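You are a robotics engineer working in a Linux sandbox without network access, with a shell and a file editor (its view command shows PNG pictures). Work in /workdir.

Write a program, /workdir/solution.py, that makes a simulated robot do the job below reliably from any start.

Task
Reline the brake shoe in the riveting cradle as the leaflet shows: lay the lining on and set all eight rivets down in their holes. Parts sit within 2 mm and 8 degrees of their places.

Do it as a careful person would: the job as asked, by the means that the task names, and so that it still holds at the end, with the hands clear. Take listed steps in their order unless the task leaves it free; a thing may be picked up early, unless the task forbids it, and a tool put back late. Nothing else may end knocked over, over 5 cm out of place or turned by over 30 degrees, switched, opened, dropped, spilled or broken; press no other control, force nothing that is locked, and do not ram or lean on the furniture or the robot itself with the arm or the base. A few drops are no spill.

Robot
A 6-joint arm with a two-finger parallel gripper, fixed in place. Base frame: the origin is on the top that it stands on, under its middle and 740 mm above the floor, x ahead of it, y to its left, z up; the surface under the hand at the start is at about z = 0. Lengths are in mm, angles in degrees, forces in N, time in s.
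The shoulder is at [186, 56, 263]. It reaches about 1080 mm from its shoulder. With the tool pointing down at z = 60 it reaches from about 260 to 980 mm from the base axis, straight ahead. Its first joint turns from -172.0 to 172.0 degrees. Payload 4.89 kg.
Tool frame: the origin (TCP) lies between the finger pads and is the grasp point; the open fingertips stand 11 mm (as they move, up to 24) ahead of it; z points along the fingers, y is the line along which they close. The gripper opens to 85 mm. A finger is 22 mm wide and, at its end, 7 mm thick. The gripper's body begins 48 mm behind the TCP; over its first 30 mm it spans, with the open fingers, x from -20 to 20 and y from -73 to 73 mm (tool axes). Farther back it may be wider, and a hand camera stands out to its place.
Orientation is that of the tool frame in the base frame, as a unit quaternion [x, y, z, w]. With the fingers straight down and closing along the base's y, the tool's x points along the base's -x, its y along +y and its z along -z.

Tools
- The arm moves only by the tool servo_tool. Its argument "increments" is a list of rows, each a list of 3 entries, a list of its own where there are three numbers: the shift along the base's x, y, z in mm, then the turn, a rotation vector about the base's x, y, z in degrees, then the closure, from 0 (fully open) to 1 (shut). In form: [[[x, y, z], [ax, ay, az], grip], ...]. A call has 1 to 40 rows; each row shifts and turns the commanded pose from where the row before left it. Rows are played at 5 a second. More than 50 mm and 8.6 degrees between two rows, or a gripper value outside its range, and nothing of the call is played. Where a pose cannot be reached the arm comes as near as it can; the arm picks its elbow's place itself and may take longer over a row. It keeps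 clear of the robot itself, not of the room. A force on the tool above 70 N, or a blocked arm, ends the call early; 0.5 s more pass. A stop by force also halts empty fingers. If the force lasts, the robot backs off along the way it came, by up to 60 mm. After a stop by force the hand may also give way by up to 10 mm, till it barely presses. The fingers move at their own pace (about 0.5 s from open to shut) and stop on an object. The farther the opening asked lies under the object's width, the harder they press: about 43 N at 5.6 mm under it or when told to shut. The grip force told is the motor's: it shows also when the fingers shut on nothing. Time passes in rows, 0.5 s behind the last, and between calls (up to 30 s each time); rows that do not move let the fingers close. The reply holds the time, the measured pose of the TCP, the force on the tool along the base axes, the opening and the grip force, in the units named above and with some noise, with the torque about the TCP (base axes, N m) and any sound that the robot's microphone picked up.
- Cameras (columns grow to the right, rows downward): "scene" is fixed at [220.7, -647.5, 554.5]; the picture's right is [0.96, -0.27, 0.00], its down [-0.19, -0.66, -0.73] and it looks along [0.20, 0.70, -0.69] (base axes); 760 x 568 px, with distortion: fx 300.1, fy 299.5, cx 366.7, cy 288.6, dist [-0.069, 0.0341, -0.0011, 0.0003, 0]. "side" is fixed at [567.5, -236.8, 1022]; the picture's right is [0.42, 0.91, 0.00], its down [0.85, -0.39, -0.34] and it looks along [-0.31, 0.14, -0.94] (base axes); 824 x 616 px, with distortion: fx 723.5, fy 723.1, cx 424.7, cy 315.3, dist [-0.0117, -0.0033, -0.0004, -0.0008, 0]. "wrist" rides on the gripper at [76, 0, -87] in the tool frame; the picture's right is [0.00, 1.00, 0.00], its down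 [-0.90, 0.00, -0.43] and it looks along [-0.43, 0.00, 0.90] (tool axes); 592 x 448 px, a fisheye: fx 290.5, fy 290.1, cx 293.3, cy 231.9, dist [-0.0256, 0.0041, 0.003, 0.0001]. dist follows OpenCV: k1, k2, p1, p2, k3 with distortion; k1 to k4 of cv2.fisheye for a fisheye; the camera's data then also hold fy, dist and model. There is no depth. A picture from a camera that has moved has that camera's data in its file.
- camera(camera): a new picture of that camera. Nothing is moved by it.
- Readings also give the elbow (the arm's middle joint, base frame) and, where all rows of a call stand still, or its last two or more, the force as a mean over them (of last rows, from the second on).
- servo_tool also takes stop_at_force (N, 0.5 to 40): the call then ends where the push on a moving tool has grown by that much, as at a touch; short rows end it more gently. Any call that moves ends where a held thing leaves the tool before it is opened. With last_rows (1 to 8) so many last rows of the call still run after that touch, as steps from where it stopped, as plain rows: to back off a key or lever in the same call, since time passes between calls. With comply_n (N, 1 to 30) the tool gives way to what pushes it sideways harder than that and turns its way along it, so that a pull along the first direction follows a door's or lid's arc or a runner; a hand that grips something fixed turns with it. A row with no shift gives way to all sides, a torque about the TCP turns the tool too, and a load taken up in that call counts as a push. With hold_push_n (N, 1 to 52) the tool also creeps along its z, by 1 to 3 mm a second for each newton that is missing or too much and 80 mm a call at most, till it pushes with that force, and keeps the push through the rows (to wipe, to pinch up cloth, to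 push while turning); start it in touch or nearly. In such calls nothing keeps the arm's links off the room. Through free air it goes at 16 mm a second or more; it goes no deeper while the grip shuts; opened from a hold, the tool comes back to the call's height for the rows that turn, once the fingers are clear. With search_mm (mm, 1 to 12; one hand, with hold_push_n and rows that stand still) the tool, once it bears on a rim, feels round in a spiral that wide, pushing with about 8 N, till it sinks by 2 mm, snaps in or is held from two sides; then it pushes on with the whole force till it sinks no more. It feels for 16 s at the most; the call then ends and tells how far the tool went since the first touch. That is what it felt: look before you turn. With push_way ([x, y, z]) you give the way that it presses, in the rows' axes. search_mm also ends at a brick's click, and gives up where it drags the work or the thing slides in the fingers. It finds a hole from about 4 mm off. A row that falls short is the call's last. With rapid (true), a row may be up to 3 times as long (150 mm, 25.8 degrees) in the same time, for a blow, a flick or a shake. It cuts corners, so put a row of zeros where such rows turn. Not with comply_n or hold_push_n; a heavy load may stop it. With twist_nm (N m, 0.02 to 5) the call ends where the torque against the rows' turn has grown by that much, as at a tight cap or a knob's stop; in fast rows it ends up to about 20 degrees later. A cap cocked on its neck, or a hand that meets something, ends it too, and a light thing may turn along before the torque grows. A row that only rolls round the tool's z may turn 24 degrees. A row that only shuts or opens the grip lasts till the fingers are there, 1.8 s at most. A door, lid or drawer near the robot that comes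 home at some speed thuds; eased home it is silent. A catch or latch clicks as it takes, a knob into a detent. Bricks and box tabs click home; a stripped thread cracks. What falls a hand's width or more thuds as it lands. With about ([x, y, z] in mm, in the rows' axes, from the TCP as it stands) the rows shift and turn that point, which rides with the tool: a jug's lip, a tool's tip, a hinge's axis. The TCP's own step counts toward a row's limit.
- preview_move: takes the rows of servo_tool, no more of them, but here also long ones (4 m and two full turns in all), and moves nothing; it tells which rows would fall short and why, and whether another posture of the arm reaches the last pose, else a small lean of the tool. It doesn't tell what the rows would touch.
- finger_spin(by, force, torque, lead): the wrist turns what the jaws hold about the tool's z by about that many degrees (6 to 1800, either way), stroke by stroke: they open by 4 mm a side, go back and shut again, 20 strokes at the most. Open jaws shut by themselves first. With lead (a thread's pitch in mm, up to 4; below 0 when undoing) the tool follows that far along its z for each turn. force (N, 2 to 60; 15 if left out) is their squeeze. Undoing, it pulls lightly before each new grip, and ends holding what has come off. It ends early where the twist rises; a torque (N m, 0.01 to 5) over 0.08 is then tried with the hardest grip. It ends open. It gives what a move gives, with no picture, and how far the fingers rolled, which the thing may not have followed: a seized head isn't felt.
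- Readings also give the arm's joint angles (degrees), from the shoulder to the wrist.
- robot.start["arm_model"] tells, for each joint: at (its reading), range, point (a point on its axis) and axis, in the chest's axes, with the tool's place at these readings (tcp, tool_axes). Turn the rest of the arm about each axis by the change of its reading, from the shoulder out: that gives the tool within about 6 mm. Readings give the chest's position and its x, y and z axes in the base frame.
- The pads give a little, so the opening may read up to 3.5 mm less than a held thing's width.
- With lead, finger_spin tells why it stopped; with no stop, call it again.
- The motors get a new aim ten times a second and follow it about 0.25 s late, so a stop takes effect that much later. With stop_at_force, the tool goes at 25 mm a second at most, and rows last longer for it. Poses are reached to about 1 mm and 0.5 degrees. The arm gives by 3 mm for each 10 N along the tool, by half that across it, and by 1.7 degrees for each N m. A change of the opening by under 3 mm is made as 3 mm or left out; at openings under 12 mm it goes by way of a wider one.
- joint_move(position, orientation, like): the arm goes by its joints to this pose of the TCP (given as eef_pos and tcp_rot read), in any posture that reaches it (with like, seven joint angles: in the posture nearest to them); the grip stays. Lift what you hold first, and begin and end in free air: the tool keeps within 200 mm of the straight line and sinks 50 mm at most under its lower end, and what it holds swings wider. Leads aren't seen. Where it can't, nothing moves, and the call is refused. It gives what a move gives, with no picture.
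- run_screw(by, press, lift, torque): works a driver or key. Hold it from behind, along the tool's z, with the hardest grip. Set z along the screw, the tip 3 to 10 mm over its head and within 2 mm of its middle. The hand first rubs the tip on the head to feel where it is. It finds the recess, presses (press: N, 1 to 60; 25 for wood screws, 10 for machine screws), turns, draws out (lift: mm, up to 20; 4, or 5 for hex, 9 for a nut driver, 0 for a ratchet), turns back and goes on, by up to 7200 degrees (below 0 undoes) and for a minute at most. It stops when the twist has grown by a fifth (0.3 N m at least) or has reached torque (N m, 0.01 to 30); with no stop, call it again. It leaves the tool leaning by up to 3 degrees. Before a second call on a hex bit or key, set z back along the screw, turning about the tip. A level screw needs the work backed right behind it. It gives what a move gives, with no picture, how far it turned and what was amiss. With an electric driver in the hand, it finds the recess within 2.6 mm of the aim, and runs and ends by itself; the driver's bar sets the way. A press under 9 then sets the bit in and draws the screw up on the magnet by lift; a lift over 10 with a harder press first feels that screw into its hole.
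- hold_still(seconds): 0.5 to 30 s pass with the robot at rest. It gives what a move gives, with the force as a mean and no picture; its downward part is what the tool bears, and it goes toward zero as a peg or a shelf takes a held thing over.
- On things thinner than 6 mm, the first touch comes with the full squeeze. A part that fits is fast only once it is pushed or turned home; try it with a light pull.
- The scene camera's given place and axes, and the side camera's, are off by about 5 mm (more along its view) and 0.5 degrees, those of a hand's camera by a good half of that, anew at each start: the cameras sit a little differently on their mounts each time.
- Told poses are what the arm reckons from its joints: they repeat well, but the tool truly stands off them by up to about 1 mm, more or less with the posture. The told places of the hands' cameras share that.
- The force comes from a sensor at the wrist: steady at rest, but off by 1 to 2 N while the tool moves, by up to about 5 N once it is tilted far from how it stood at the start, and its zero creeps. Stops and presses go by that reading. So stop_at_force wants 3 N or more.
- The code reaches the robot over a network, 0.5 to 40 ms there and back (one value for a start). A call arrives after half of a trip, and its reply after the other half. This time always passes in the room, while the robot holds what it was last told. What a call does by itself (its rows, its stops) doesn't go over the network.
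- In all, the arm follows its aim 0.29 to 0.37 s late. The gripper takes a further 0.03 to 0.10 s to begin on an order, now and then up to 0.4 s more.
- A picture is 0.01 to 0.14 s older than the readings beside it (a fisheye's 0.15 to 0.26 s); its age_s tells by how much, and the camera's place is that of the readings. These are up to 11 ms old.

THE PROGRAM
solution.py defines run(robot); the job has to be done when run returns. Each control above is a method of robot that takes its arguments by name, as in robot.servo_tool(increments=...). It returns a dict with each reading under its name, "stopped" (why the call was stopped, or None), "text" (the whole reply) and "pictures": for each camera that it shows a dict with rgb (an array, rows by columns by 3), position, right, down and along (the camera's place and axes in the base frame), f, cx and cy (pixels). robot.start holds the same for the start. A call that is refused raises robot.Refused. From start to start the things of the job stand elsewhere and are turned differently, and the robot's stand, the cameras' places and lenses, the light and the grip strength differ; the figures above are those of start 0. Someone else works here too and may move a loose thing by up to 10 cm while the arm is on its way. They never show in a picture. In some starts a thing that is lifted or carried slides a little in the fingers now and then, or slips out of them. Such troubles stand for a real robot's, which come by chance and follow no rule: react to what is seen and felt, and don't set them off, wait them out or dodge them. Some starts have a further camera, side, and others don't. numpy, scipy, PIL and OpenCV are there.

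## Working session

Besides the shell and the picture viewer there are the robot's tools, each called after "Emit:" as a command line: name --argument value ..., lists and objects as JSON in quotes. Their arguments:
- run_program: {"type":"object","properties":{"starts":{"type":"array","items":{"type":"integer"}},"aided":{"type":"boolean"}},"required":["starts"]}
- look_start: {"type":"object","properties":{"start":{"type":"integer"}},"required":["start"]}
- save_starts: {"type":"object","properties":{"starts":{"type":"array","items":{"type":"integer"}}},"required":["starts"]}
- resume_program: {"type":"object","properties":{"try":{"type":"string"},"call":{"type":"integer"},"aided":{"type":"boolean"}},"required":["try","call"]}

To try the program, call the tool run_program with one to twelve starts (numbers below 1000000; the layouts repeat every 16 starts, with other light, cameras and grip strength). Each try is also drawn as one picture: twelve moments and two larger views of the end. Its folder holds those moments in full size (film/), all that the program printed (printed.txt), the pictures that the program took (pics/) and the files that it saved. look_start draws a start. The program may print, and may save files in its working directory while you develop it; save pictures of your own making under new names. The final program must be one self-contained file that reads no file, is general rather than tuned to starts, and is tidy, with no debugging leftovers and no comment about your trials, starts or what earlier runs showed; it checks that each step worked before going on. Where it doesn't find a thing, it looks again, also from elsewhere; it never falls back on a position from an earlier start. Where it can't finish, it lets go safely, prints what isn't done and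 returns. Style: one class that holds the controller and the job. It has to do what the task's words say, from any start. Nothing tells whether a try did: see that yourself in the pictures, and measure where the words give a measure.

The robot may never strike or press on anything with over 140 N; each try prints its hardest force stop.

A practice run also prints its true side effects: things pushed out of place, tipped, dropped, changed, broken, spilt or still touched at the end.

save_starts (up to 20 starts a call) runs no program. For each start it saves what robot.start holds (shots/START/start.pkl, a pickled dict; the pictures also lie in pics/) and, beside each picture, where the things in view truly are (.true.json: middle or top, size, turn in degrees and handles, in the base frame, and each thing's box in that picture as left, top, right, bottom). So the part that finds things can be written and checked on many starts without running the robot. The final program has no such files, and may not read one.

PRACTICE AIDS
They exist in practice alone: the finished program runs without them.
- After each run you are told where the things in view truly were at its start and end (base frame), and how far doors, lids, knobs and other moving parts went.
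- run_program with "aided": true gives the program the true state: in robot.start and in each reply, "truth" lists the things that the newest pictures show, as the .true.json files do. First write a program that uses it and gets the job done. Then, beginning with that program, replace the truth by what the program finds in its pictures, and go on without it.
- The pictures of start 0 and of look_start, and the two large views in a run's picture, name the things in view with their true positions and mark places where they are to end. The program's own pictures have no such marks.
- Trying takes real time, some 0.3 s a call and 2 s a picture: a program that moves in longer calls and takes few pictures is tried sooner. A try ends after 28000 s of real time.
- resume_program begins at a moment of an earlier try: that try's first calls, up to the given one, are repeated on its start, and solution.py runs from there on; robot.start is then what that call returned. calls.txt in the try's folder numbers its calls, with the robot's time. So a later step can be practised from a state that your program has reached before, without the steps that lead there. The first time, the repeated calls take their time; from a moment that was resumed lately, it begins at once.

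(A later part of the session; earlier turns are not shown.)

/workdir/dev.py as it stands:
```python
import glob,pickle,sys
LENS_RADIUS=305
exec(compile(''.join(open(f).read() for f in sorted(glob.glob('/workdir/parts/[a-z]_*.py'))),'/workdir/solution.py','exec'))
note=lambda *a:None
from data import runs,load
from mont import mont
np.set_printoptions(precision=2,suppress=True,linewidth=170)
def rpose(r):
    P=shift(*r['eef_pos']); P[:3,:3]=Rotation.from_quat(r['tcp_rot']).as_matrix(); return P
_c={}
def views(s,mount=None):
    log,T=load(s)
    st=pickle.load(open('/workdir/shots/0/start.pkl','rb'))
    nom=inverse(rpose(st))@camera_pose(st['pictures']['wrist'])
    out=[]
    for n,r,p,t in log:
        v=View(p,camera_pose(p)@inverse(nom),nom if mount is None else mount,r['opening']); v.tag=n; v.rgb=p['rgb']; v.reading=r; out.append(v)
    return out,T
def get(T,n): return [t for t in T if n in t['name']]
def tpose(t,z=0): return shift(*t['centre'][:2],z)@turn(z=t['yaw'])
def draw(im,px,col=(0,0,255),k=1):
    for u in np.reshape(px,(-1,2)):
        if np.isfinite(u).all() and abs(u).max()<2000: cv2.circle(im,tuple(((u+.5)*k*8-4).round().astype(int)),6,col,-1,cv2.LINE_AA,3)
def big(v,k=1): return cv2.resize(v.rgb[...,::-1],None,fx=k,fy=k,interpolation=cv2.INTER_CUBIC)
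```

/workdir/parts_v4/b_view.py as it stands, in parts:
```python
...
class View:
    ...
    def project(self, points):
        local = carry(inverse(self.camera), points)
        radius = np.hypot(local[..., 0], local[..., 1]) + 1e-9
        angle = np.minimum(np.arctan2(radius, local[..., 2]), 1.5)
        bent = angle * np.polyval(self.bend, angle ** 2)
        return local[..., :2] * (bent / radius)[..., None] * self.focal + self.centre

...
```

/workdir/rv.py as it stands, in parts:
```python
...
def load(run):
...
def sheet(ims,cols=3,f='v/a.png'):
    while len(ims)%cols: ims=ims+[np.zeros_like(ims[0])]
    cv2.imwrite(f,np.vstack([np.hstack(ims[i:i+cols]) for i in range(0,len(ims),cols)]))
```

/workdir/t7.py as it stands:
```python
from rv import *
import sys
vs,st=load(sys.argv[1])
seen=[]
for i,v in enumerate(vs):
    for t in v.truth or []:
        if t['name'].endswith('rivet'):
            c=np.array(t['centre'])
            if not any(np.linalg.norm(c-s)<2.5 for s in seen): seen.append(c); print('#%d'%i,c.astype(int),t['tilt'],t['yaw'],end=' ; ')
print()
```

```bash
cd /workdir && cat > rep.sh <<'E'
#!/bin/bash
# rep.sh RUN regex
grep "^c\($2\) " runs/$1/replies.txt | sed 's/joint angles.*chest axes: \[\[[^]]*\], \[[^]]*\], \[[^]]*\]\]//; s/tcp_rot[^;]*;//; s/moment[^;]*;//; s/mean force[^;]*;//; s/grip_force[^;]*;//; s/time_s[^;]*;//' | cut -c1-${3:-300}
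E
chmod +x rep.sh; ./rep.sh 022_start11 "2[89]" 420; sed -n '/c117 /,$p' runs/022_start13/notes.txt | grep -v "true slide\| seat \| push \| set " | cut -c1-210 | head -32; python3 t7.py 022_start13 | tr ';' '\n' | grep " 7[0-9] \| 180 " | tr '\n' ';'
```

```text
c28 servo_tool 10 [-0.1 -0.1 -21.6] {'stop_at_force': 6} |  eef_pos: [273.7, 163.8, 125.8] ;  force: [0.9, -0.7, -2.1] ;  opening: 55.9 ;   ; stopped in row 9: the force on the tool changed by as much as was asked; the commanded pose now lies on the row's line, as far along as the tool got
c29 servo_tool 3 [0.0 0.0 0.0] {'hold_push_n': 10, 'search_mm': 4, 'push_way': [0, 0, -1]} |  eef_pos: [273.3, 164.5, 117.8] ;  force: [5.8, 11.4, 4.9] ;   opening: 55.9 ;  
182s c117 #25 TROUBLE the part is not between the fingers
190s c127 #28 rivets ((0.80 (232 -239 33) 1.00) (0.66 (169 -32 8) 0.20) (0.40 (319 -212 33) 1.00))
197s c130 #29 pick [231.8 -238.6 33.0] match 0.87 [0.5 -0.2 0.0] [0.0 0.0 0.0] cost 2.57 lean 0.00 hold 0.00 [-81.4 18.0 126.0 -35.9 -90.0 98.6] False 25.00
206s c137 #30 held 0.71 [-0.1 -0.0 -0.0] [0.0 3.1 -0.0] cost 2.48 lean 8.94 [-40.1 10.0 128.5 -47.3 -83.2 139.6]
213s c142 #31 TROUBLE the arm finds no free way
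218s c145 #32 pick [318.6 -257.7 33.0] match 0.87 [0.9 -0.0 0.0] [0.0 0.0 0.0] cost 6.91 lean 0.00 hold 0.00 [-66.4 25.6 113.6 -40.8 -90.0 153.6] False 25.00
231s c152 #33 held 0.65 [0.4 0.2 0.3] [4.6 1.0 -0.0] cost 6.91 lean 27.16 [22.1 24.3 119.7 -46.9 -115.0 94.6]
244s c160 #35 pick [187.5 -293.8 21.0] match 1.00 [0.8 -0.3 0.0] [0.0 0.0 0.0] cost 7.53 lean 0.00 hold 0.00 [-91.3 22.4 121.9 -35.7 -90.0 88.7] False 25.00
256s c167 #36 held 0.63 [0.5 0.0 0.4] [-0.0 1.1 -0.0] cost 7.29 lean 27.16 [20.0 26.4 115.6 -48.0 -115.4 142.4]
275s c181 #40 rivets ((0.67 (169 -33 8) 0.20))
275s c181 #40 TROUBLE the arm finds no free way
280s c184 #41 pick [318.6 -212.5 33.0] match 0.84 [1.4 0.6 0.0] [0.0 0.0 0.0] cost 6.31 lean 0.00 hold 0.00 [-63.0 22.4 119.0 -38.6 -90.0 -43.0] False 25.00
289s c191 #42 held 0.68 [0.0 -0.0 0.1] [0.3 2.0 0.0] cost 5.74 lean 27.04 [-65.5 23.4 127.5 -54.0 -79.1 -62.8]
308s c205 #46 rivets ((0.70 (170 -33 8) 0.20))
323s c208 #47 pick [169.6 -32.7 8.4] match 0.58 [-1.2 -0.7 0.0] [0.0 0.0 1.4] cost 21.79 lean 36.00 hold 108.78 [-49.4 37.9 129.4 -46.4 -103.5 160.7] True 21.00
326s c210 #47 stopped: stopped in row 3: the force on the tool changed by as much as was aske | open 20.90 at (187.80 -42.30 46.30)
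326s c210 #47 TROUBLE the fingers met something on the way to a part
342s c220 #50 rivets ((0.63 (170 -32 8) 0.20))
359s c223 #51 pick [169.8 -32.1 8.4] match 0.61 [0.2 0.0 0.0] [-0.0 -0.0 3.7] cost 28.71 lean 36.00 hold 108.78 [-51.3 37.9 129.5 -46.5 -102.8 161.8] True 21.00
362s c225 #51 stopped: stopped in row 3: the force on the tool changed by as much as was aske | open 20.50 at (187.60 -39.90 47.30)
362s c225 #51 TROUBLE the fingers met something on the way to a part
378s c235 #54 rivets ((0.62 (169 -32 8) 0.20))
396s c238 #55 pick [169.2 -32.1 8.4] match 0.48 [-1.4 -0.9 0.0] [-0.0 -0.0 3.5] cost 26.35 lean 24.00 hold 90.05 [-42.5 25.3 137.9 -34.1 -106.9 122.1] True 30.00
409s c245 #56 held 0.64 [-1.2 -0.1 -0.9] [-0.5 0.4 -0.3] cost 28.44 lean 12.41 [13.7 29.9 117.4 -42.5 -82.2 148.8]
410s c248 #57 held 0.66 [-0.0 -0.1 0.0] [3.6 6.9 0.7] cost 27.37 lean 11.79 [13.8 29.5 117.9 -41.7 -82.5 149.3]
410s c248 #57 aside [294.5 226.2 40.3] 14.95 0.21
417s c252 #57 TROUBLE a rivet had to be put down again
426s c261 #60 rivets ((0.72 (289 241 20) 0.20))
434s c264 #61 pick [289.3 240.8 20.4] match 0.81 [-0.8 1.8 0.0] [-0.0 -0.0 -0.7] cost 24.66 lean 6.00 hold 83.50 [18.9 25.5 118.5 -40.1 -85.6 -133.6] False 25.00
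452s c272 #62 held 0.62 [-0.2 0.1 -0.2] [4.9 1.3 -0.6] cost 19.38 lean 56.46 [2.2 31.3 126.2 -26.0 -146.4 94.2]
466s c283 #65 lining 0.97 [309.9 25.0 109.3]
466s c283 #65 lining 0.98 [310.0 24.2 109.2]
 #26 [176 -41   6] 77 37.0 ; #56 [301 238  60] 77 57.0 ; #58 [298 238  18] 77 54.0 ;
```

```bash
cd /workdir && grep -v "true slide\| seat \| push \| set " runs/022_start6/notes.txt | sed -n '/c67 /,/c21[0-9] /p' | awk '/way refused/{n++; if(n%7!=1) next} {print}' | cut -c1-200; python3 t7.py 022_start6 | tr ';' '\n' | grep " 7[0-9] \| 180 " | tr '\n' ';'; ./rep.sh 022_start6 "18[1-9]" 200
```

```text
96s c67 #16 TROUBLE the part is not between the fingers
105s c77 #19 rivets ((0.91 (321 -358 33) 1.00) (0.87 (408 -442 21) 1.00) (0.81 (321 -311 33) 1.00) (0.73 (289 -369 20) 0.20))
109s c80 #20 pick [321.5 -357.6 33.0] match 0.86 [-0.8 0.7 0.0] [0.0 0.0 0.0] cost 2.86 lean 0.00 hold 0.00 [-71.4 33.6 99.3 -47.0 -90.0 -161.4] False 25.00
120s c87 #21 held 0.62 [-0.1 -0.1 -0.1] [1.0 -0.2 0.0] cost 2.49 lean 9.37 [-34.6 2.5 133.3 -38.9 -97.7 -125.0]
133s c95 #23 pick [222.4 -109.1 21.0] match 0.97 [2.4 -0.6 0.0] [0.0 0.0 0.0] cost 3.90 lean 0.00 hold 0.00 [-77.1 8.0 144.1 -28.0 -90.0 -57.1] False 25.00
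142s c102 #24 held 0.61 [-0.1 -0.0 -0.1] [0.1 0.9 0.0] cost 2.65 lean 9.37 [-30.0 7.3 128.0 -39.9 -98.1 -10.4]
153s c110 #26 pick [402.3 -157.9 21.0] match 0.39 [-0.4 0.3 0.0] [0.0 0.0 0.0] cost 2.59 lean 0.00 hold 0.00 [-45.6 28.1 111.9 -40.0 -90.0 -15.6] False 25.00
162s c117 #27 held 0.60 [1.7 -0.0 1.2] [-1.6 1.2 -0.0] cost 2.05 lean 8.63 [-60.9 11.2 127.6 -48.8 -85.8 -1.3]
164s c120 #28 held 0.60 [-0.1 -0.1 -0.1] [0.3 0.6 -0.0] cost 2.12 lean 10.45 [-62.6 11.5 127.8 -49.7 -84.6 -3.0]
167s c122 #28 stopped: stopped in row 6: the force on the tool changed by as much as was aske | open 16.00 at (294.50 -107.90 138.30)
177s c130 #30 pick [302.4 -230.1 21.0] match 0.50 [1.0 -0.3 0.0] [0.0 0.0 0.0] cost 4.07 lean 0.00 hold 0.00 [-67.2 23.8 119.4 -36.7 -90.0 2.8] False 25.00
186s c137 #31 held 0.64 [0.4 -0.0 0.3] [-1.0 -0.1 -0.0] cost 1.99 lean 8.63 [-54.9 14.5 122.9 -49.7 -85.1 14.7]
202s c145 #33 pick [288.5 -369.0 20.4] match 0.66 [-0.4 -0.2 0.0] [-0.0 -0.0 5.3] cost 13.79 lean 12.00 hold 83.67 [-81.2 40.4 93.7 -57.1 -85.9 -25.4] True 30.00
215s c152 #34 held 0.00 [-0.1 0.0 -0.1] [-0.1 -0.0 0.0] cost 28.35 lean 11.02 [-11.7 15.6 137.1 -24.4 -79.4 -53.2]
215s c152 #34 aside [297.9 133.4 41.3] 11.02 0.22
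218s c154 #34 stopped: stopped in row 6: the force on the tool changed by as much as was aske | open 2.90 at (297.80 132.90 45.80)
221s c156 #34 TROUBLE a rivet had to be put down again
230s c165 #37 rivets ((0.60 (305 144 20) 0.20))
234s c168 #38 pick [305.3 144.3 20.4] match 0.74 [-1.0 -0.2 0.0] [0.0 0.0 4.8] cost 24.41 lean 0.00 hold 77.50 [3.4 18.6 128.4 -33.0 -90.0 -132.0] False 25.00
246s c175 #39 held 0.57 [-1.4 -0.1 -1.1] [10.9 3.9 3.3] cost 21.26 lean 50.03 [-64.0 36.6 132.3 -58.0 -70.4 -162.6]
248s c178 #40 held 0.68 [0.5 0.1 0.4] [5.1 -1.7 -0.1] cost 18.95 lean 46.74 [-59.8 34.3 131.1 -58.4 -71.8 -165.8]
254s c183 #41 way refused True [-86.2 15.9 132.5 -31.5 -90.0 -106.2] 8.50
254s c183 #41 way refused True [-86.2 15.9 132.5 -31.5 -90.0 -116.2] 13.00
254s c183 #41 TROUBLE the arm finds no free way
254s c183 #41 way refused True [-69.3 29.8 106.2 -44.0 -90.0 -159.3] 7.56
254s c183 #41 way refused True [-69.3 29.8 106.2 -44.0 -90.0 0.7] 9.95
254s c183 #41 TROUBLE the arm finds no free way
254s c183 #41 way refused True [-65.6 47.9 74.5 -57.6 -90.0 -115.6] 10.81
254s c183 #41 way refused True [-65.6 47.9 74.5 -57.6 -90.0 -125.6] 12.31
254s c183 #41 TROUBLE the arm finds no free way
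254s c183 #41 way refused True [-87.1 12.5 131.1 -36.4 -90.0 -147.1] 2.43
254s c183 #41 flip
308s c194 #44 rivets ((0.83 (212 -212 21) 1.00) (0.74 (322 -312 33) 1.00))
308s c194 #44 flip
321s c199 #45 pick [211.9 -212.4 21.0] match 0.67 [-0.6 0.5 0.0] [0.0 0.0 0.0] cost 11.43 lean 0.00 hold 0.00 [-85.3 16.2 132.2 -31.7 -90.0 74.7] False 25.00
333s c206 #46 held 0.54 [1.6 -0.0 1.1] [0.6 1.8 -0.0] cost 6.95 lean 27.47 [1.6 18.9 124.8 -37.1 -117.5 116.8]
334s c209 #47 held 0.57 [-0.0 -0.0 -0.0] [0.1 -0.5 -0.0] cost 5.15 lean 25.61 [0.3 17.9 125.1 -36.9 -115.6 115.2]
341s c214 #48 flip
 #17 [ 278 -372   18] 77 123.0 ; #35 [312 135  18] 77 -119.0 ;c181 servo_tool 4 [0.0 0.0 0.0] {} |  eef_pos: [293.0, -1.1, 112.7] ;  force: [-0.9, 1.1, 2.9] ;   opening: 22.0 ;  
c182 servo_tool 5 [-0.0 14.8 28.4] {} |  eef_pos: [293.0, 13.8, 140.4] ;  force: [-0.6, 0.7, 2.7] ;  opening: 22.0 ;  
c183 camera 0  {'camera': 'wrist'} | taken
c184 servo_tool 40 [114.2 131.4 109.9] {} |  eef_pos: [408.0, 143.9, 250.3] ;  force: [-0.3, 1.8, 3.4] ;  opening: 84.8 ;  
c185 servo_tool 8 [55.8 -148.9 -4.9] {} |  eef_pos: [463.2, -4.6, 245.4] ;  force: [0.1, 0.2, 0.0] ;   opening: 84.8 ;  
c186 preview_move 29 [-232.7 -223.4 -125.7] {} | every row is in reach
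c187 servo_tool 30 [-232.7 -223.4 -125.7] {} |  eef_pos: [230.7, -228.4, 120.0] ;  force: [0.2, 0.3, -0.1] ;   opening: 84.8 ;  
c188 camera 0  {'camera': 'wrist'} | taken
c189 preview_move 13 [-64.5 -47.1 0.0] {} | every row is in reach
```

```bash
cd /workdir && grep "^c\(209\|210\|224\|225\|240\) " runs/022_start13/replies.txt | cut -c1-330; cat > t9.py <<'E'
from rv import *
vs,st=load('022_start13')
ims=[]
for i in (44,47,55):
    v=vs[i]; im=big(v,1)
    for z in (0,70,100):
        draw(im,v.project(np.array([(150,y,z) for y in range(-210,131,10)],float)),(0,0,255) if z==100 else (0,255,0) if z==70 else (255,0,0),1)
    ims.append(im)
sheet(ims,3)
E
python3 t9.py
```

```text
c209 servo_tool 4 [-21.6 9.7 -31.6] {} | time_s: 324.7 ; eef_pos: [188.4, -42.4, 47.0] ; tcp_rot: [0.205, 0.933, 0.064, -0.289] ; force: [6.8, -7.4, 14.9] ; moment: [0.03, -1.07, -0.41] ; opening: 20.9 ; grip_force: 0.0 ; joint angles: [-51.1, 41.0, 0.0, 132.8, -37.9, -104.5, 157.7] ; elbow: [240.0, -213.1, 583.9] ; joints allow
c210 servo_tool 7 [-13.1 5.0 -15.3] {'stop_at_force': 8} | time_s: 325.8 ; eef_pos: [187.8, -42.3, 46.3] ; tcp_rot: [0.204, 0.935, 0.063, -0.283] ; force: [-0.5, -1.7, 0.2] ; moment: [0.24, -0.08, -0.17] ; opening: 20.9 ; grip_force: 0.0 ; joint angles: [-51.5, 40.6, 0.0, 133.3, -37.0, -104.5, 157.2] ; elbow: [238.0, -212.2, 586
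c224 servo_tool 4 [-19.3 12.2 -31.6] {} | time_s: 360.7 ; eef_pos: [188.1, -40.5, 48.1] ; tcp_rot: [0.213, 0.93, 0.067, -0.293] ; force: [4.5, -6.6, 9.4] ; moment: [0.19, -0.64, -0.38] ; opening: 20.5 ; grip_force: 0.1 ; joint angles: [-51.2, 41.2, 0.0, 132.7, -38.4, -104.2, 158.7] ; elbow: [241.0, -214.2, 582.9] ; joints allow 
c225 servo_tool 7 [-11.2 4.3 -16.5] {'stop_at_force': 8} | time_s: 361.8 ; eef_pos: [187.6, -39.9, 47.3] ; tcp_rot: [0.212, 0.931, 0.068, -0.29] ; force: [-0.5, -2.5, -0.5] ; moment: [0.36, -0.02, -0.21] ; opening: 20.5 ; grip_force: 0.1 ; joint angles: [-51.5, 41.0, 0.0, 133.0, -37.9, -104.1, 158.3] ; elbow: [239.2, -214.0, 584
c240 servo_tool 6 [-6.7 -0.6 -14.9] {'stop_at_force': 8} | time_s: 399.6 ; eef_pos: [176.5, -42.6, 30.1] ; tcp_rot: [-0.183, 0.961, 0.016, -0.205] ; force: [0.0, -1.7, 0.0] ; moment: [0.26, 0.01, -0.12] ; opening: 30.0 ; grip_force: 0.0 ; joint angles: [-47.1, 33.5, 0.0, 142.0, -19.2, -108.8, 113.8] ; elbow: [225.0, -167.1, 616.
```

View /workdir/v/a.png

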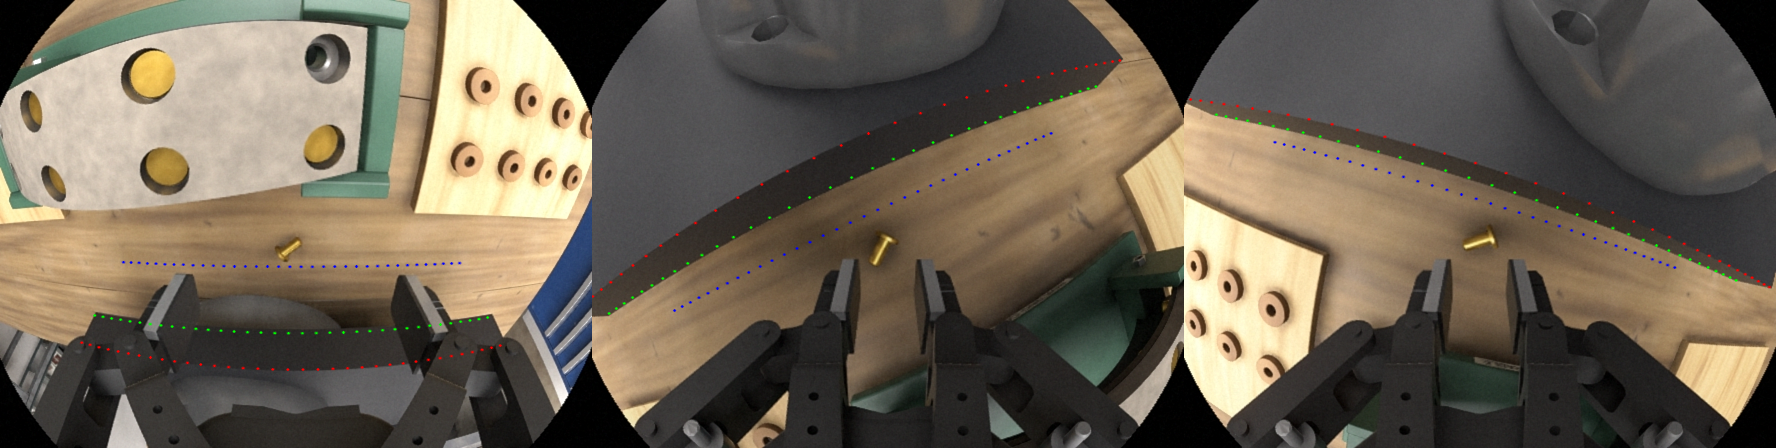

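```bash
cd /workdir && ls && wc -l parts/*.py debug_tail.py && cat build.sh && cat parts/a_head.py
```

```text
__pycache__
build.sh
data.py
debug_tail.py
dev.py
ed.py
exp
fake.py
fit0.py
geo.py
kin.py
lib.py
mont.py
mounts.pkl
mounts2.pkl
parts
parts_v1
parts_v2
parts_v3
parts_v4
pics
prev.pkl
rep.sh
runs
rv.py
shots
solution.py
start0
summ.py
t1.py
t10.py
t2.py
t3.py
t4.py
t5.py
t6.py
t7.py
t8.py
t9.py
t_bundle.py
t_close.py
t_dims.py
t_locate.py
t_prof.py
t_riv.py
t_seat.py
v
x0.npy
zoom.py
  246 parts/a_head.py
   91 parts/b_view.py
  166 parts/c_fit.py
  136 parts/d_models.py
  194 parts/e_rivets.py
   79 parts/f_grips.py
  211 parts/m_motion.py
  181 parts/n_look.py
  414 parts/o_job.py
   48 debug_tail.py
 1766 total
#!/bin/bash
cd /workdir; cat parts/[a-z]_*.py debug_tail.py > solution.py; python3 -m py_compile solution.py && wc -l solution.py
"""Reline a brake shoe: lay the lining on the shoe, then set the four inner and four outer rivets.

Lengths are in mm, angles in degrees, forces in N. A pose is a 4 x 4 matrix in the base frame.
The frames of the cradle and the lining have x along the arch and their origin at its crown;
a rivet's frame has its origin on top of the head and z pointing away from the shank.
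"""
from contextlib import suppress
from copy import copy
from dataclasses import dataclass
from functools import cache, partial
from itertools import cycle, pairwise, product

import cv2
import numpy as np
from scipy import ndimage
from scipy.optimize import least_squares
from scipy.spatial.transform import Rotation

# The parts.
SHOE_RADIUS, SHOE_CROWN, SHOE_HALF_WIDTH, SHOE_BORE = 165.0, 98.0, 29.0, 4.3
LINING_RADIUS, LINING_THICK, LINING_HALF_WIDTH, LINING_HALF_ARC = 176.0, 11.0, 28.0, 32.3
LINING_RISE, COUNTERBORE = 40.0, 8.4
HOLES = [(angle, side) for angle in (-9.0, 9.0, -27.1, 27.1) for side in (-15.8, 15.8)]
HEAD_RADIUS, HEAD_THICK, SHANK_RADIUS, RIVET_LENGTH = 8.0, 3.0, 4.0, 21.0
LYING_TILT, LYING_HEIGHT, SEAT_DEPTH = 77.5, 8.4, 4.4
BOARD_TOP, RIVET_BOARD_HALF, LINING_BOARD_HALF = 12.0, (100.0, 100.0), (110.0, 100.0)
BUSH_RADIUS, BUSH_TOP = 13.0, 20.0
BUSHES = [(x, y) for x in (-69, -23, 23, 69) for y in (-41, 5)]
CRADLE_BASE = (125.0, 55.0, 15.0)
CHEEK, END_STOP = ((72.0, 108.0), (29.0, 39.0), 85.5), ((94.5, 108.0), 81.0)
LEAFLET_HALF, LEAFLET_LEAN = (210.0, 153.0), 30.0

# The robot.
FULL_OPENING, PAD_HALF_WIDTH = 85.0, 11.0
SHOULDER = np.array([60.0, 0.0, 263.0])
UPPER_ARM, FOREARM, ARM_OFFSET, WRIST_LINK, HAND_LENGTH = 425.0, 392.0, 134.0, 100.0, 242.0
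JOINT_LOW = np.array([-165.0, -90.0, 10.0, -60.0, -165.0, -170.0])
JOINT_HIGH = np.array([165.0, 105.0, 158.0, 225.0, 165.0, 170.0])
WRIST_FLIP = np.array([[-8.0, 128.0, 120.0, 90.0], [8.0, 120.0, -52.0, -90.0]])
POST = np.array([-88.0, -170.0])
UNKNOWN_HEIGHT = 280.0
UP = np.array([0.0, 0.0, 1.0])

# The pictures.
LENS_RADIUS, EDGE_SLOPE = 305.0, 6.0
CLEAR_RIVET, LEAST_RIVET = 0.75, 0.35
BEST_SIGHT = np.array([-0.2, 0.0, 0.98])

# The handling.
LINING_OPENING, PICK_OPENING, RELEASE_OPENING, SET_DEPTH = 74.0, 25.0, 22.0, 16.0
LINING_WIDTHS, RIVET_WIDTHS = (52.0, 59.0), (2.0, 24.0)
LINING_PLAY = (4.0, 4.0, 3.0, 2.5, 2.0, 2.0)
PECKS = 1.7 * np.array([(0, 0), (1, 0), (-1, 0), (0, 1), (0, -1), (1, 1), (-1, -1), (1, -1), (-1, 1)])


class Trouble(Exception):
    """A step could not be done."""


# ---------------------------------------------------------------- geometry

def shift(x=0.0, y=0.0, z=0.0):
    pose = np.eye(4)
    pose[:3, 3] = x, y, z
    return pose


def turn(x=0.0, y=0.0, z=0.0):
    """The pose that turns by this rotation vector."""
    pose = np.eye(4)
    pose[:3, :3] = cv2.Rodrigues(np.radians([x, y, z]))[0]
    return pose


def nudge(six):
    return shift(*six[:3]) @ turn(*six[3:6])


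def inverse(pose):
    return np.linalg.inv(pose)


def carry(pose, points):
    """Points of a frame (or of several frames) in the frame's parent."""
    points = np.asarray(points, float)
    if pose.ndim == 2:
        return points @ pose[:3, :3].T + pose[:3, 3]
    return points @ pose[:, :3, :3].swapaxes(1, 2) + pose[:, None, :3, 3]


def unit(vectors):
    return vectors / (np.linalg.norm(vectors, axis=-1, keepdims=True) + 1e-12)


def heading(vector):
    return float(np.degrees(np.arctan2(vector[1], vector[0])))


def wrap(angle, period=360.0):
    return (angle + period / 2) % period - period / 2


def difference(start, end):
    """The shift and the rotation vector, in the parent's axes, from one pose to another."""
    spin = Rotation.from_matrix(end[:3, :3] @ start[:3, :3].T).as_rotvec(degrees=True)
    return end[:3, 3] - start[:3, 3], spin


def between(start, end, step=10.0, step_angle=4.0):
    """Poses on the straight way from start to end, without start."""
    move, spin = difference(start, end)
    count = int(max(1, np.ceil(np.linalg.norm(move) / step),
                    np.ceil(np.linalg.norm(spin) / step_angle)))
    part = np.arange(1, count + 1)[:, None] / count
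    poses = np.tile(start, (count, 1, 1))
    poses[:, :3, :3] = Rotation.from_rotvec(part * spin, degrees=True).as_matrix() @ start[:3, :3]
    poses[:, :3, 3] += part * move
    return poses


def hand_pose(point, yaw, lean=0.0):
    """Fingers down; the camera stands out towards -x at yaw 0, and a lean raises it."""
    return shift(*point) @ turn(z=yaw) @ turn(y=180.0 + lean)


def on_arch(radius, angle, side=0.0):
    """The frame on an arch's surface at this angle from its crown, z pointing outward."""
    return shift(z=-radius) @ turn(y=angle) @ shift(y=side, z=radius)


def solid(pose, half, rounding=0.0):
    """An obstacle: a box, its upright edges pushed out and rounded by so much."""
    return inverse(pose), np.array(half, float), rounding


def solid_distance(points, obstacle):
    to_local, half, rounding = obstacle
    over = np.abs(carry(to_local, points)) - half
    flat = (np.hypot(np.maximum(over[..., 0], 0), np.maximum(over[..., 1], 0))
            + np.minimum(over[..., :2].max(-1), 0) - rounding)
    return (np.hypot(np.maximum(flat, 0), np.maximum(over[..., 2], 0))
            + np.minimum(np.maximum(flat, over[..., 2]), 0))


# ---------------------------------------------------------------- the arm's build

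def fingertip(opening):
    """How far the fingertips stand ahead of the TCP."""
    return float(np.sqrt(57.5 ** 2 - (opening / 2 - 5.6) ** 2) - 33.0)


def hand_spheres(opening):
    """Fingers, links, body and camera as spheres (x, y, z, radius) in the tool frame."""
    gap, tip = opening / 2, fingertip(opening)
    half = [(x, y, z, 0) for x in (-11, 0, 11) for y in (gap, gap + 7.5) for z in (tip, tip - 10)]
    half += [(x, gap + 13, tip - back, 1) for x in (-9, 9) for back in (13, 25, 37)]
    links = ((gap + 8, tip - 45), (gap + 26, tip - 51), (gap / 2 + 42, tip / 2 - 60),
             (58, -68), (50, -85))
    half += [(x, y, z, 10) for x in (-10, 10) for y, z in links]
    middle = [(0, 0, -70, 24), (52, 0, -105, 14), (83, 0, -100, 32), (0, 0, -242, 55)]
    middle += [(0, 0, z, 43) for z in (-95, -125, -160, -200)]
    return np.array(half + [(x, -y, z, r) for x, y, z, r in half] + middle, float)


def arm_axes(first_joint):
    """The direction in which the arm reaches out, and its shoulder's axis."""
    cos, sin = np.cos(first_joint), np.sin(first_joint)
    return np.stack([cos, sin, 0 * cos], -1), np.stack([-sin, cos, 0 * cos], -1)


def joints_of(poses, flipped):
    """Joint angles for these tool poses; a flipped wrist lets the hand come nearer the robot."""
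    side = -1 if flipped else 1
    along = poses[:, :3, 2]
    wrist = poses[:, :3, 3] - HAND_LENGTH * along - SHOULDER
    reach = np.maximum(np.hypot(wrist[:, 0], wrist[:, 1]), ARM_OFFSET)
    first = np.arctan2(wrist[:, 1], wrist[:, 0]) - np.arcsin(ARM_OFFSET / reach)
    outward, axis = arm_axes(first)
    link = side * unit(np.cross(along, axis))
    end = wrist - WRIST_LINK * link
    out, height = (end * outward).sum(1), end[:, 2]
    elbow = np.arccos(np.clip((out ** 2 + height ** 2 - UPPER_ARM ** 2 - FOREARM ** 2)
                              / (2 * UPPER_ARM * FOREARM), -1, 1))
    second = np.arctan2(out, height) - np.arctan2(FOREARM * np.sin(elbow),
                                                  UPPER_ARM + FOREARM * np.cos(elbow))
    fourth = second + elbow + np.arctan2(link[:, 2], (link * outward).sum(1))
    fourth = (fourth + np.pi / 2) % (2 * np.pi) - np.pi / 2
    fifth = side * np.arccos(np.clip((along * axis).sum(1), -1, 1))
    sixth = np.arctan2((poses[:, :3, 1] * link).sum(1), -(poses[:, :3, 0] * link).sum(1))
    return np.degrees(np.stack([first, second, elbow, fourth, fifth, sixth], 1))


def arm_of(joints):
    """Tool poses, and the places of the elbow and wrist housings, for these joint angles."""
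    first, second, elbow, fourth, fifth, sixth = np.radians(joints).T[..., None]
    outward, axis = arm_axes(first[:, 0])
    knee = SHOULDER + UPPER_ARM * (np.sin(second) * outward + np.cos(second) * UP)
    end = knee + FOREARM * (np.sin(second + elbow) * outward + np.cos(second + elbow) * UP)
    pitch = fourth - second - elbow
    link = np.cos(pitch) * outward + np.sin(pitch) * UP
    along = np.cos(fifth) * axis + np.sin(fifth) * np.cross(axis, link)
    across = np.cross(link, along)
    poses = np.tile(np.eye(4), (len(joints), 1, 1))
    poses[:, :3, 0] = np.sin(sixth) * across - np.cos(sixth) * link
    poses[:, :3, 1] = np.cos(sixth) * across + np.sin(sixth) * link
    poses[:, :3, 2] = along
    poses[:, :3, 3] = end + ARM_OFFSET * axis + WRIST_LINK * link + HAND_LENGTH * along
    elbows = np.stack([knee + offset * axis for offset in (0, 70, 140)], 1)
    wrists = np.stack([end + offset * axis for offset in (0, 67, 134)], 1)
    return poses, elbows, wrists, axis


def body_room(joints, spheres):
    """For each posture, the room (in mm, roughly) left to the joints' ends and the robot's body."""
    poses, elbows, _, axis = arm_of(joints)
    points = carry(poses, spheres[:, :3])
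    offset = points - SHOULDER
    along = (offset * axis[:, None]).sum(-1)
    radial = np.linalg.norm(offset - along[..., None] * axis[:, None], axis=-1)
    housing = np.hypot(np.maximum(along - 205, 0), np.maximum(radial - 62, 0)) - 27
    column = np.hypot(offset[..., 0], offset[..., 1]) - 88
    plate = solid_distance(points, solid(shift(10, -40, 85), (140, 170, 15))) - 5
    bulk = np.where(spheres[:, 3] > 20, spheres[:, 3] - 12, spheres[:, 3])
    hand = np.minimum(np.minimum(housing, column) - bulk, plate - spheres[:, 3]).min(1)
    post = np.linalg.norm(elbows[..., :2] - POST, axis=-1).min(1) - 110
    ends = 5 * np.minimum(joints - JOINT_LOW, JOINT_HIGH - joints).min(1)
    return np.minimum(np.minimum(hand, post), ends)


def sweep(start, end, fineness=1):
    """Postures on the joints' straight way from start to end, none too far for a row."""
    steps = [difference(*pair) for pair in pairwise(arm_of(np.linspace(start, end, 11))[0])]
    need = max(max(np.linalg.norm(move) / 38, np.linalg.norm(spin) / 7.2) for move, spin in steps)
    return np.linspace(start, end, int(10 * need * fineness) + 2)[1:]


def perches(joints):
    """A posture itself, and postures above it through which the arm can leave or approach it."""
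    pose, flipped = arm_of(joints[None])[0][0], joints[4] < 0
    way = unit(pose[:2, 3] - SHOULDER[:2])
    raised = [shift(*out * way, up) @ pose for up, out in ((45, 0), (90, 0), (90, 30))]
    upright = [hand_pose((*(SHOULDER[:2] + reach * way), height), 0.0) for height, reach in (
        (110, 330), (170, 300), (210, 330), (260, 330), (200, 380), (330, 350), (380, 420))]
    postures = joints_of(np.array(raised + upright), flipped)
    postures[len(raised):, 5] = joints[5]
    return [tuple(posture) for posture in (joints, *postures)]
```

```bash
cd /workdir && cat parts/m_motion.py
```

```text
# ---------------------------------------------------------------- the job

class Reliner:
    """The controller, what it knows of the bench, and the job."""

    def __init__(self, robot):
        self.robot = robot
        self.reading = robot.start
        self.aim = self.pose()
        self.opening = FULL_OPENING
        self.held = None
        self.told_mount = inverse(self.aim) @ camera_pose(robot.start["pictures"]["wrist"])
        self.mount = self.told_mount
        self.cradle = self.lining = self.leaflet = self.depot = None
        self.boards = []
        self.rivets = []
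        self.doubts = []
        self.attempt, self.mishaps = self.aim, []
        self.surveys = 0
        self.lining_laid = False
        self.seated = [False] * len(HOLES)

    # ------------------------------------------------------------ moving

    def pose(self):
        pose = shift(*self.reading["eef_pos"])
        pose[:3, :3] = Rotation.from_quat(self.reading["tcp_rot"]).as_matrix()
        return pose

    def flipped(self):
        return self.reading["joint angles"][5] < 0

    def joints(self):
        return joints_of(self.aim[None], self.flipped())[0]

    def lag(self):
        """What has to be added to an aim nearby for the hand to get there."""
        return self.aim @ inverse(self.pose())

    def rows(self, poses):
        grip = float(np.clip(1 - self.opening / FULL_OPENING, 0, 1))
        steps = map(difference, [self.aim, *poses[:-1]], poses)
        return [[move.tolist(), spin.tolist(), grip] for move, spin in steps]

    def play(self, poses, rest=1, **guard):
        """Run through the poses, a row each. Tell whether a touch ended a guarded move."""
        poses = list(poses) + [poses[-1]] * rest
        for first in range(0, len(poses), 40):
            part = poses[first:first + 40]
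            try:
                self.reading = self.robot.servo_tool(increments=self.rows(part), **guard)
            except self.robot.Refused as refusal:
                raise Trouble(f"a move was refused: {refusal}") from refusal
            move, spin = map(np.linalg.norm, difference(part[-1], self.pose()))
            stopped, astray = self.reading["stopped"], move > 6 or spin > 3
            short = "out of reach" in self.reading["text"]
            self.aim = self.pose() if stopped or astray or short else part[-1]
            if self.held and self.reading["opening"] < self.held.width / 5:
                self.doubts.append(self.aim[:3, 3])
                self.held = None
                raise Trouble("a part slipped out of the fingers")
            if stopped and guard:
                return True
            if stopped or astray or short and (spin > 1.2 or guard and move > 1.5):
                raise Trouble(stopped or "the arm fell short of its aim")
        return False

    def line(self, goal, step=15.0, **guard):
        return self.play(between(self.aim, goal, step, 6.0), **guard)

    def feel_round(self):
        """Press the held part down and feel round in a spiral till it sinks."""
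        self.play([self.aim], rest=2, hold_push_n=10, search_mm=4, push_way=[0, 0, -1])
        self.aim = self.pose()

    def grip(self, opening):
        self.opening = opening
        self.play([self.aim], rest=3)
        return self.reading["opening"]

    def let_go(self, opening, way):
        self.held = None
        self.grip(opening)
        self.line(shift(*way * 32) @ self.aim, 8)

    def solids(self):
        """Everything known to stand on the bench."""
        solids = [part for rivet in self.rivets for part in rivet_solids(rivet.pose)]
        solids += [part for board in self.boards for part in board_solids(*board)]
        if self.cradle is not None:
            solids += cradle_solids(self.cradle)
        if self.lining is not None:
            solids += arch_solids(self.lining, LINING_RADIUS)
        if self.leaflet is not None:
            return solids + leaflet_solids(self.leaflet)
        return solids + [upright_solid(np.eye(4), (-900, 900), (-900, 900), UNKNOWN_HEIGHT)]

    def distance(self, points):
        """How far points are from the bench and its things."""
        distance = points[..., 2].copy()
        for obstacle in self.solids():
            np.minimum(distance, solid_distance(points, obstacle), out=distance)
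        return distance

    def room(self, poses, spheres):
        """For each pose, the least distance of the spheres from the bench and its things."""
        points = carry(poses.reshape(-1, 4, 4), spheres[:, :3])
        return (self.distance(points) - spheres[:, 3]).min(1).reshape(poses.shape[:-2])

    def bulk(self):
        """The hand and what it holds, as spheres."""
        if self.held:
            return np.vstack([hand_spheres(self.held.width), self.held.spheres()])
        return np.vstack([hand_spheres(self.reading["opening"]), hand_spheres(self.opening)])

    def effort(self, ways):
        """A cost for each run of poses, with the wrist plain and flipped.

        Far from here, leaning or cramped costs more; so does flipping with a part in the hand,
        and so does whatever is like an attempt that went wrong.
        """
        costs, burden = [], lean_of(ways[:, 0]) / 5
        for mishap in self.mishaps:
            change = inverse(mishap) @ ways[:, 0]
            burden += 4 * ((np.linalg.norm(change[:, :3, 3], axis=1) < 45) & (change[:, 0, 0] > 0.8))
        for flipped in (False, True):
            joints = joints_of(ways.reshape(-1, 4, 4), flipped)
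            body = body_room(joints, hand_spheres(30)).reshape(ways.shape[:2]).min(1)
            cost = (np.abs(joints[::ways.shape[1]] - self.joints()).max(1) / 60
                    + burden + np.maximum(15 - body, 0) / 4 + 3 * np.maximum(-body, 0)
                    + (flipped != self.flipped()) * (10 if self.held else 1))
            costs.append(np.where(body > -8, cost, np.inf))
        return np.array(costs)

    def in_reach(self, poses):
        """Ask the robot whether it can run through these poses."""
        try:
            reply = self.robot.preview_move(increments=self.rows(poses))
        except self.robot.Refused:
            return False
        return "fall short" not in reply["text"]

    def route(self, goal, beyond=()):
        """Poses to a posture, and on through those beyond, clear of everything; or None."""
        start, spheres = self.joints(), self.bulk()

        def rooms(joints):
            poses, _, wrists, _ = arm_of(np.array(joints))
            room = min(self.room(poses, spheres).min(), self.distance(wrists).min() - 60)
            return np.array([room, body_room(np.array(joints), spheres).min()])

        @cache
        def free(here, there):
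            return (rooms(sweep(here, there, 3)) >= least).all()

        def length(stops):
            return np.linalg.norm(np.diff(arm_of(np.array(stops))[0][:, :3, 3], axis=0), axis=1).sum()

        least = np.minimum(rooms([start, goal]) - 2, (15.0, 0.0))
        if rooms([goal])[0] < 0:
            return None
        outs, backs = perches(start), perches(goal)
        paths = [[outs[0], out, back, backs[0], *map(tuple, beyond)] for out in outs for back in backs]
        for stops in sorted(paths, key=length):
            legs = [leg for leg in pairwise(stops) if leg[0] != leg[1]]
            if all(free(*leg) for leg in legs[::-1]):
                postures = [posture for leg in legs for posture in (*sweep(*leg), leg[1])]
                return arm_of(np.array(postures or [goal]))[0]
        return None

    def flip(self):
        """Turn the wrist over, well above the bench; tell whether there was room for that."""
        now = self.joints()
        for swing in sorted(range(-60, 61, 15), key=abs):
            stops = np.c_[[now[0] + swing] * 2, WRIST_FLIP, [np.clip(now[5], -120, 120)] * 2]
            first, last = stops[::-1] if self.flipped() else stops
            roomy = self.room(arm_of(sweep(first, last))[0], self.bulk()).min() > 45
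            if roomy and (poses := self.route(first, [last])) is not None:
                note("flip")
                self.play(poses)
                return True
        return False

    def travel(self, ways, costs=0.0):
        """Go to the start of the cheapest run of poses that the arm can do; give its number."""
        ways = np.array(ways)
        starts = np.array([joints_of(ways[:, 0], flipped) for flipped in (False, True)])
        costs = costs + np.zeros((2, len(ways)))
        for _ in range(14):
            totals = costs + self.effort(ways)
            choice = np.unravel_index(totals.argmin(), totals.shape)
            if not np.isfinite(totals[choice]):
                break
            if choice[0] != self.flipped():
                if not self.flip():
                    costs[choice[0]] = np.inf
                continue
            poses = self.route(starts[choice])
            if poses is not None:
                few = poses[::-(len(poses) // 30 + 1)][::-1]
                if self.in_reach([*few, *ways[choice[1], 1:]]):
                    self.cost = totals[choice]
                    self.attempt = ways[choice[1], 0]
                    self.play(poses)
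                    return choice[1]
            note("way refused", poses is None, starts[choice], totals[choice])
            costs[np.abs(starts - starts[choice]).max(2) < 20] += 1.5
            costs[choice] = np.inf
        raise Trouble("the arm finds no free way")
```

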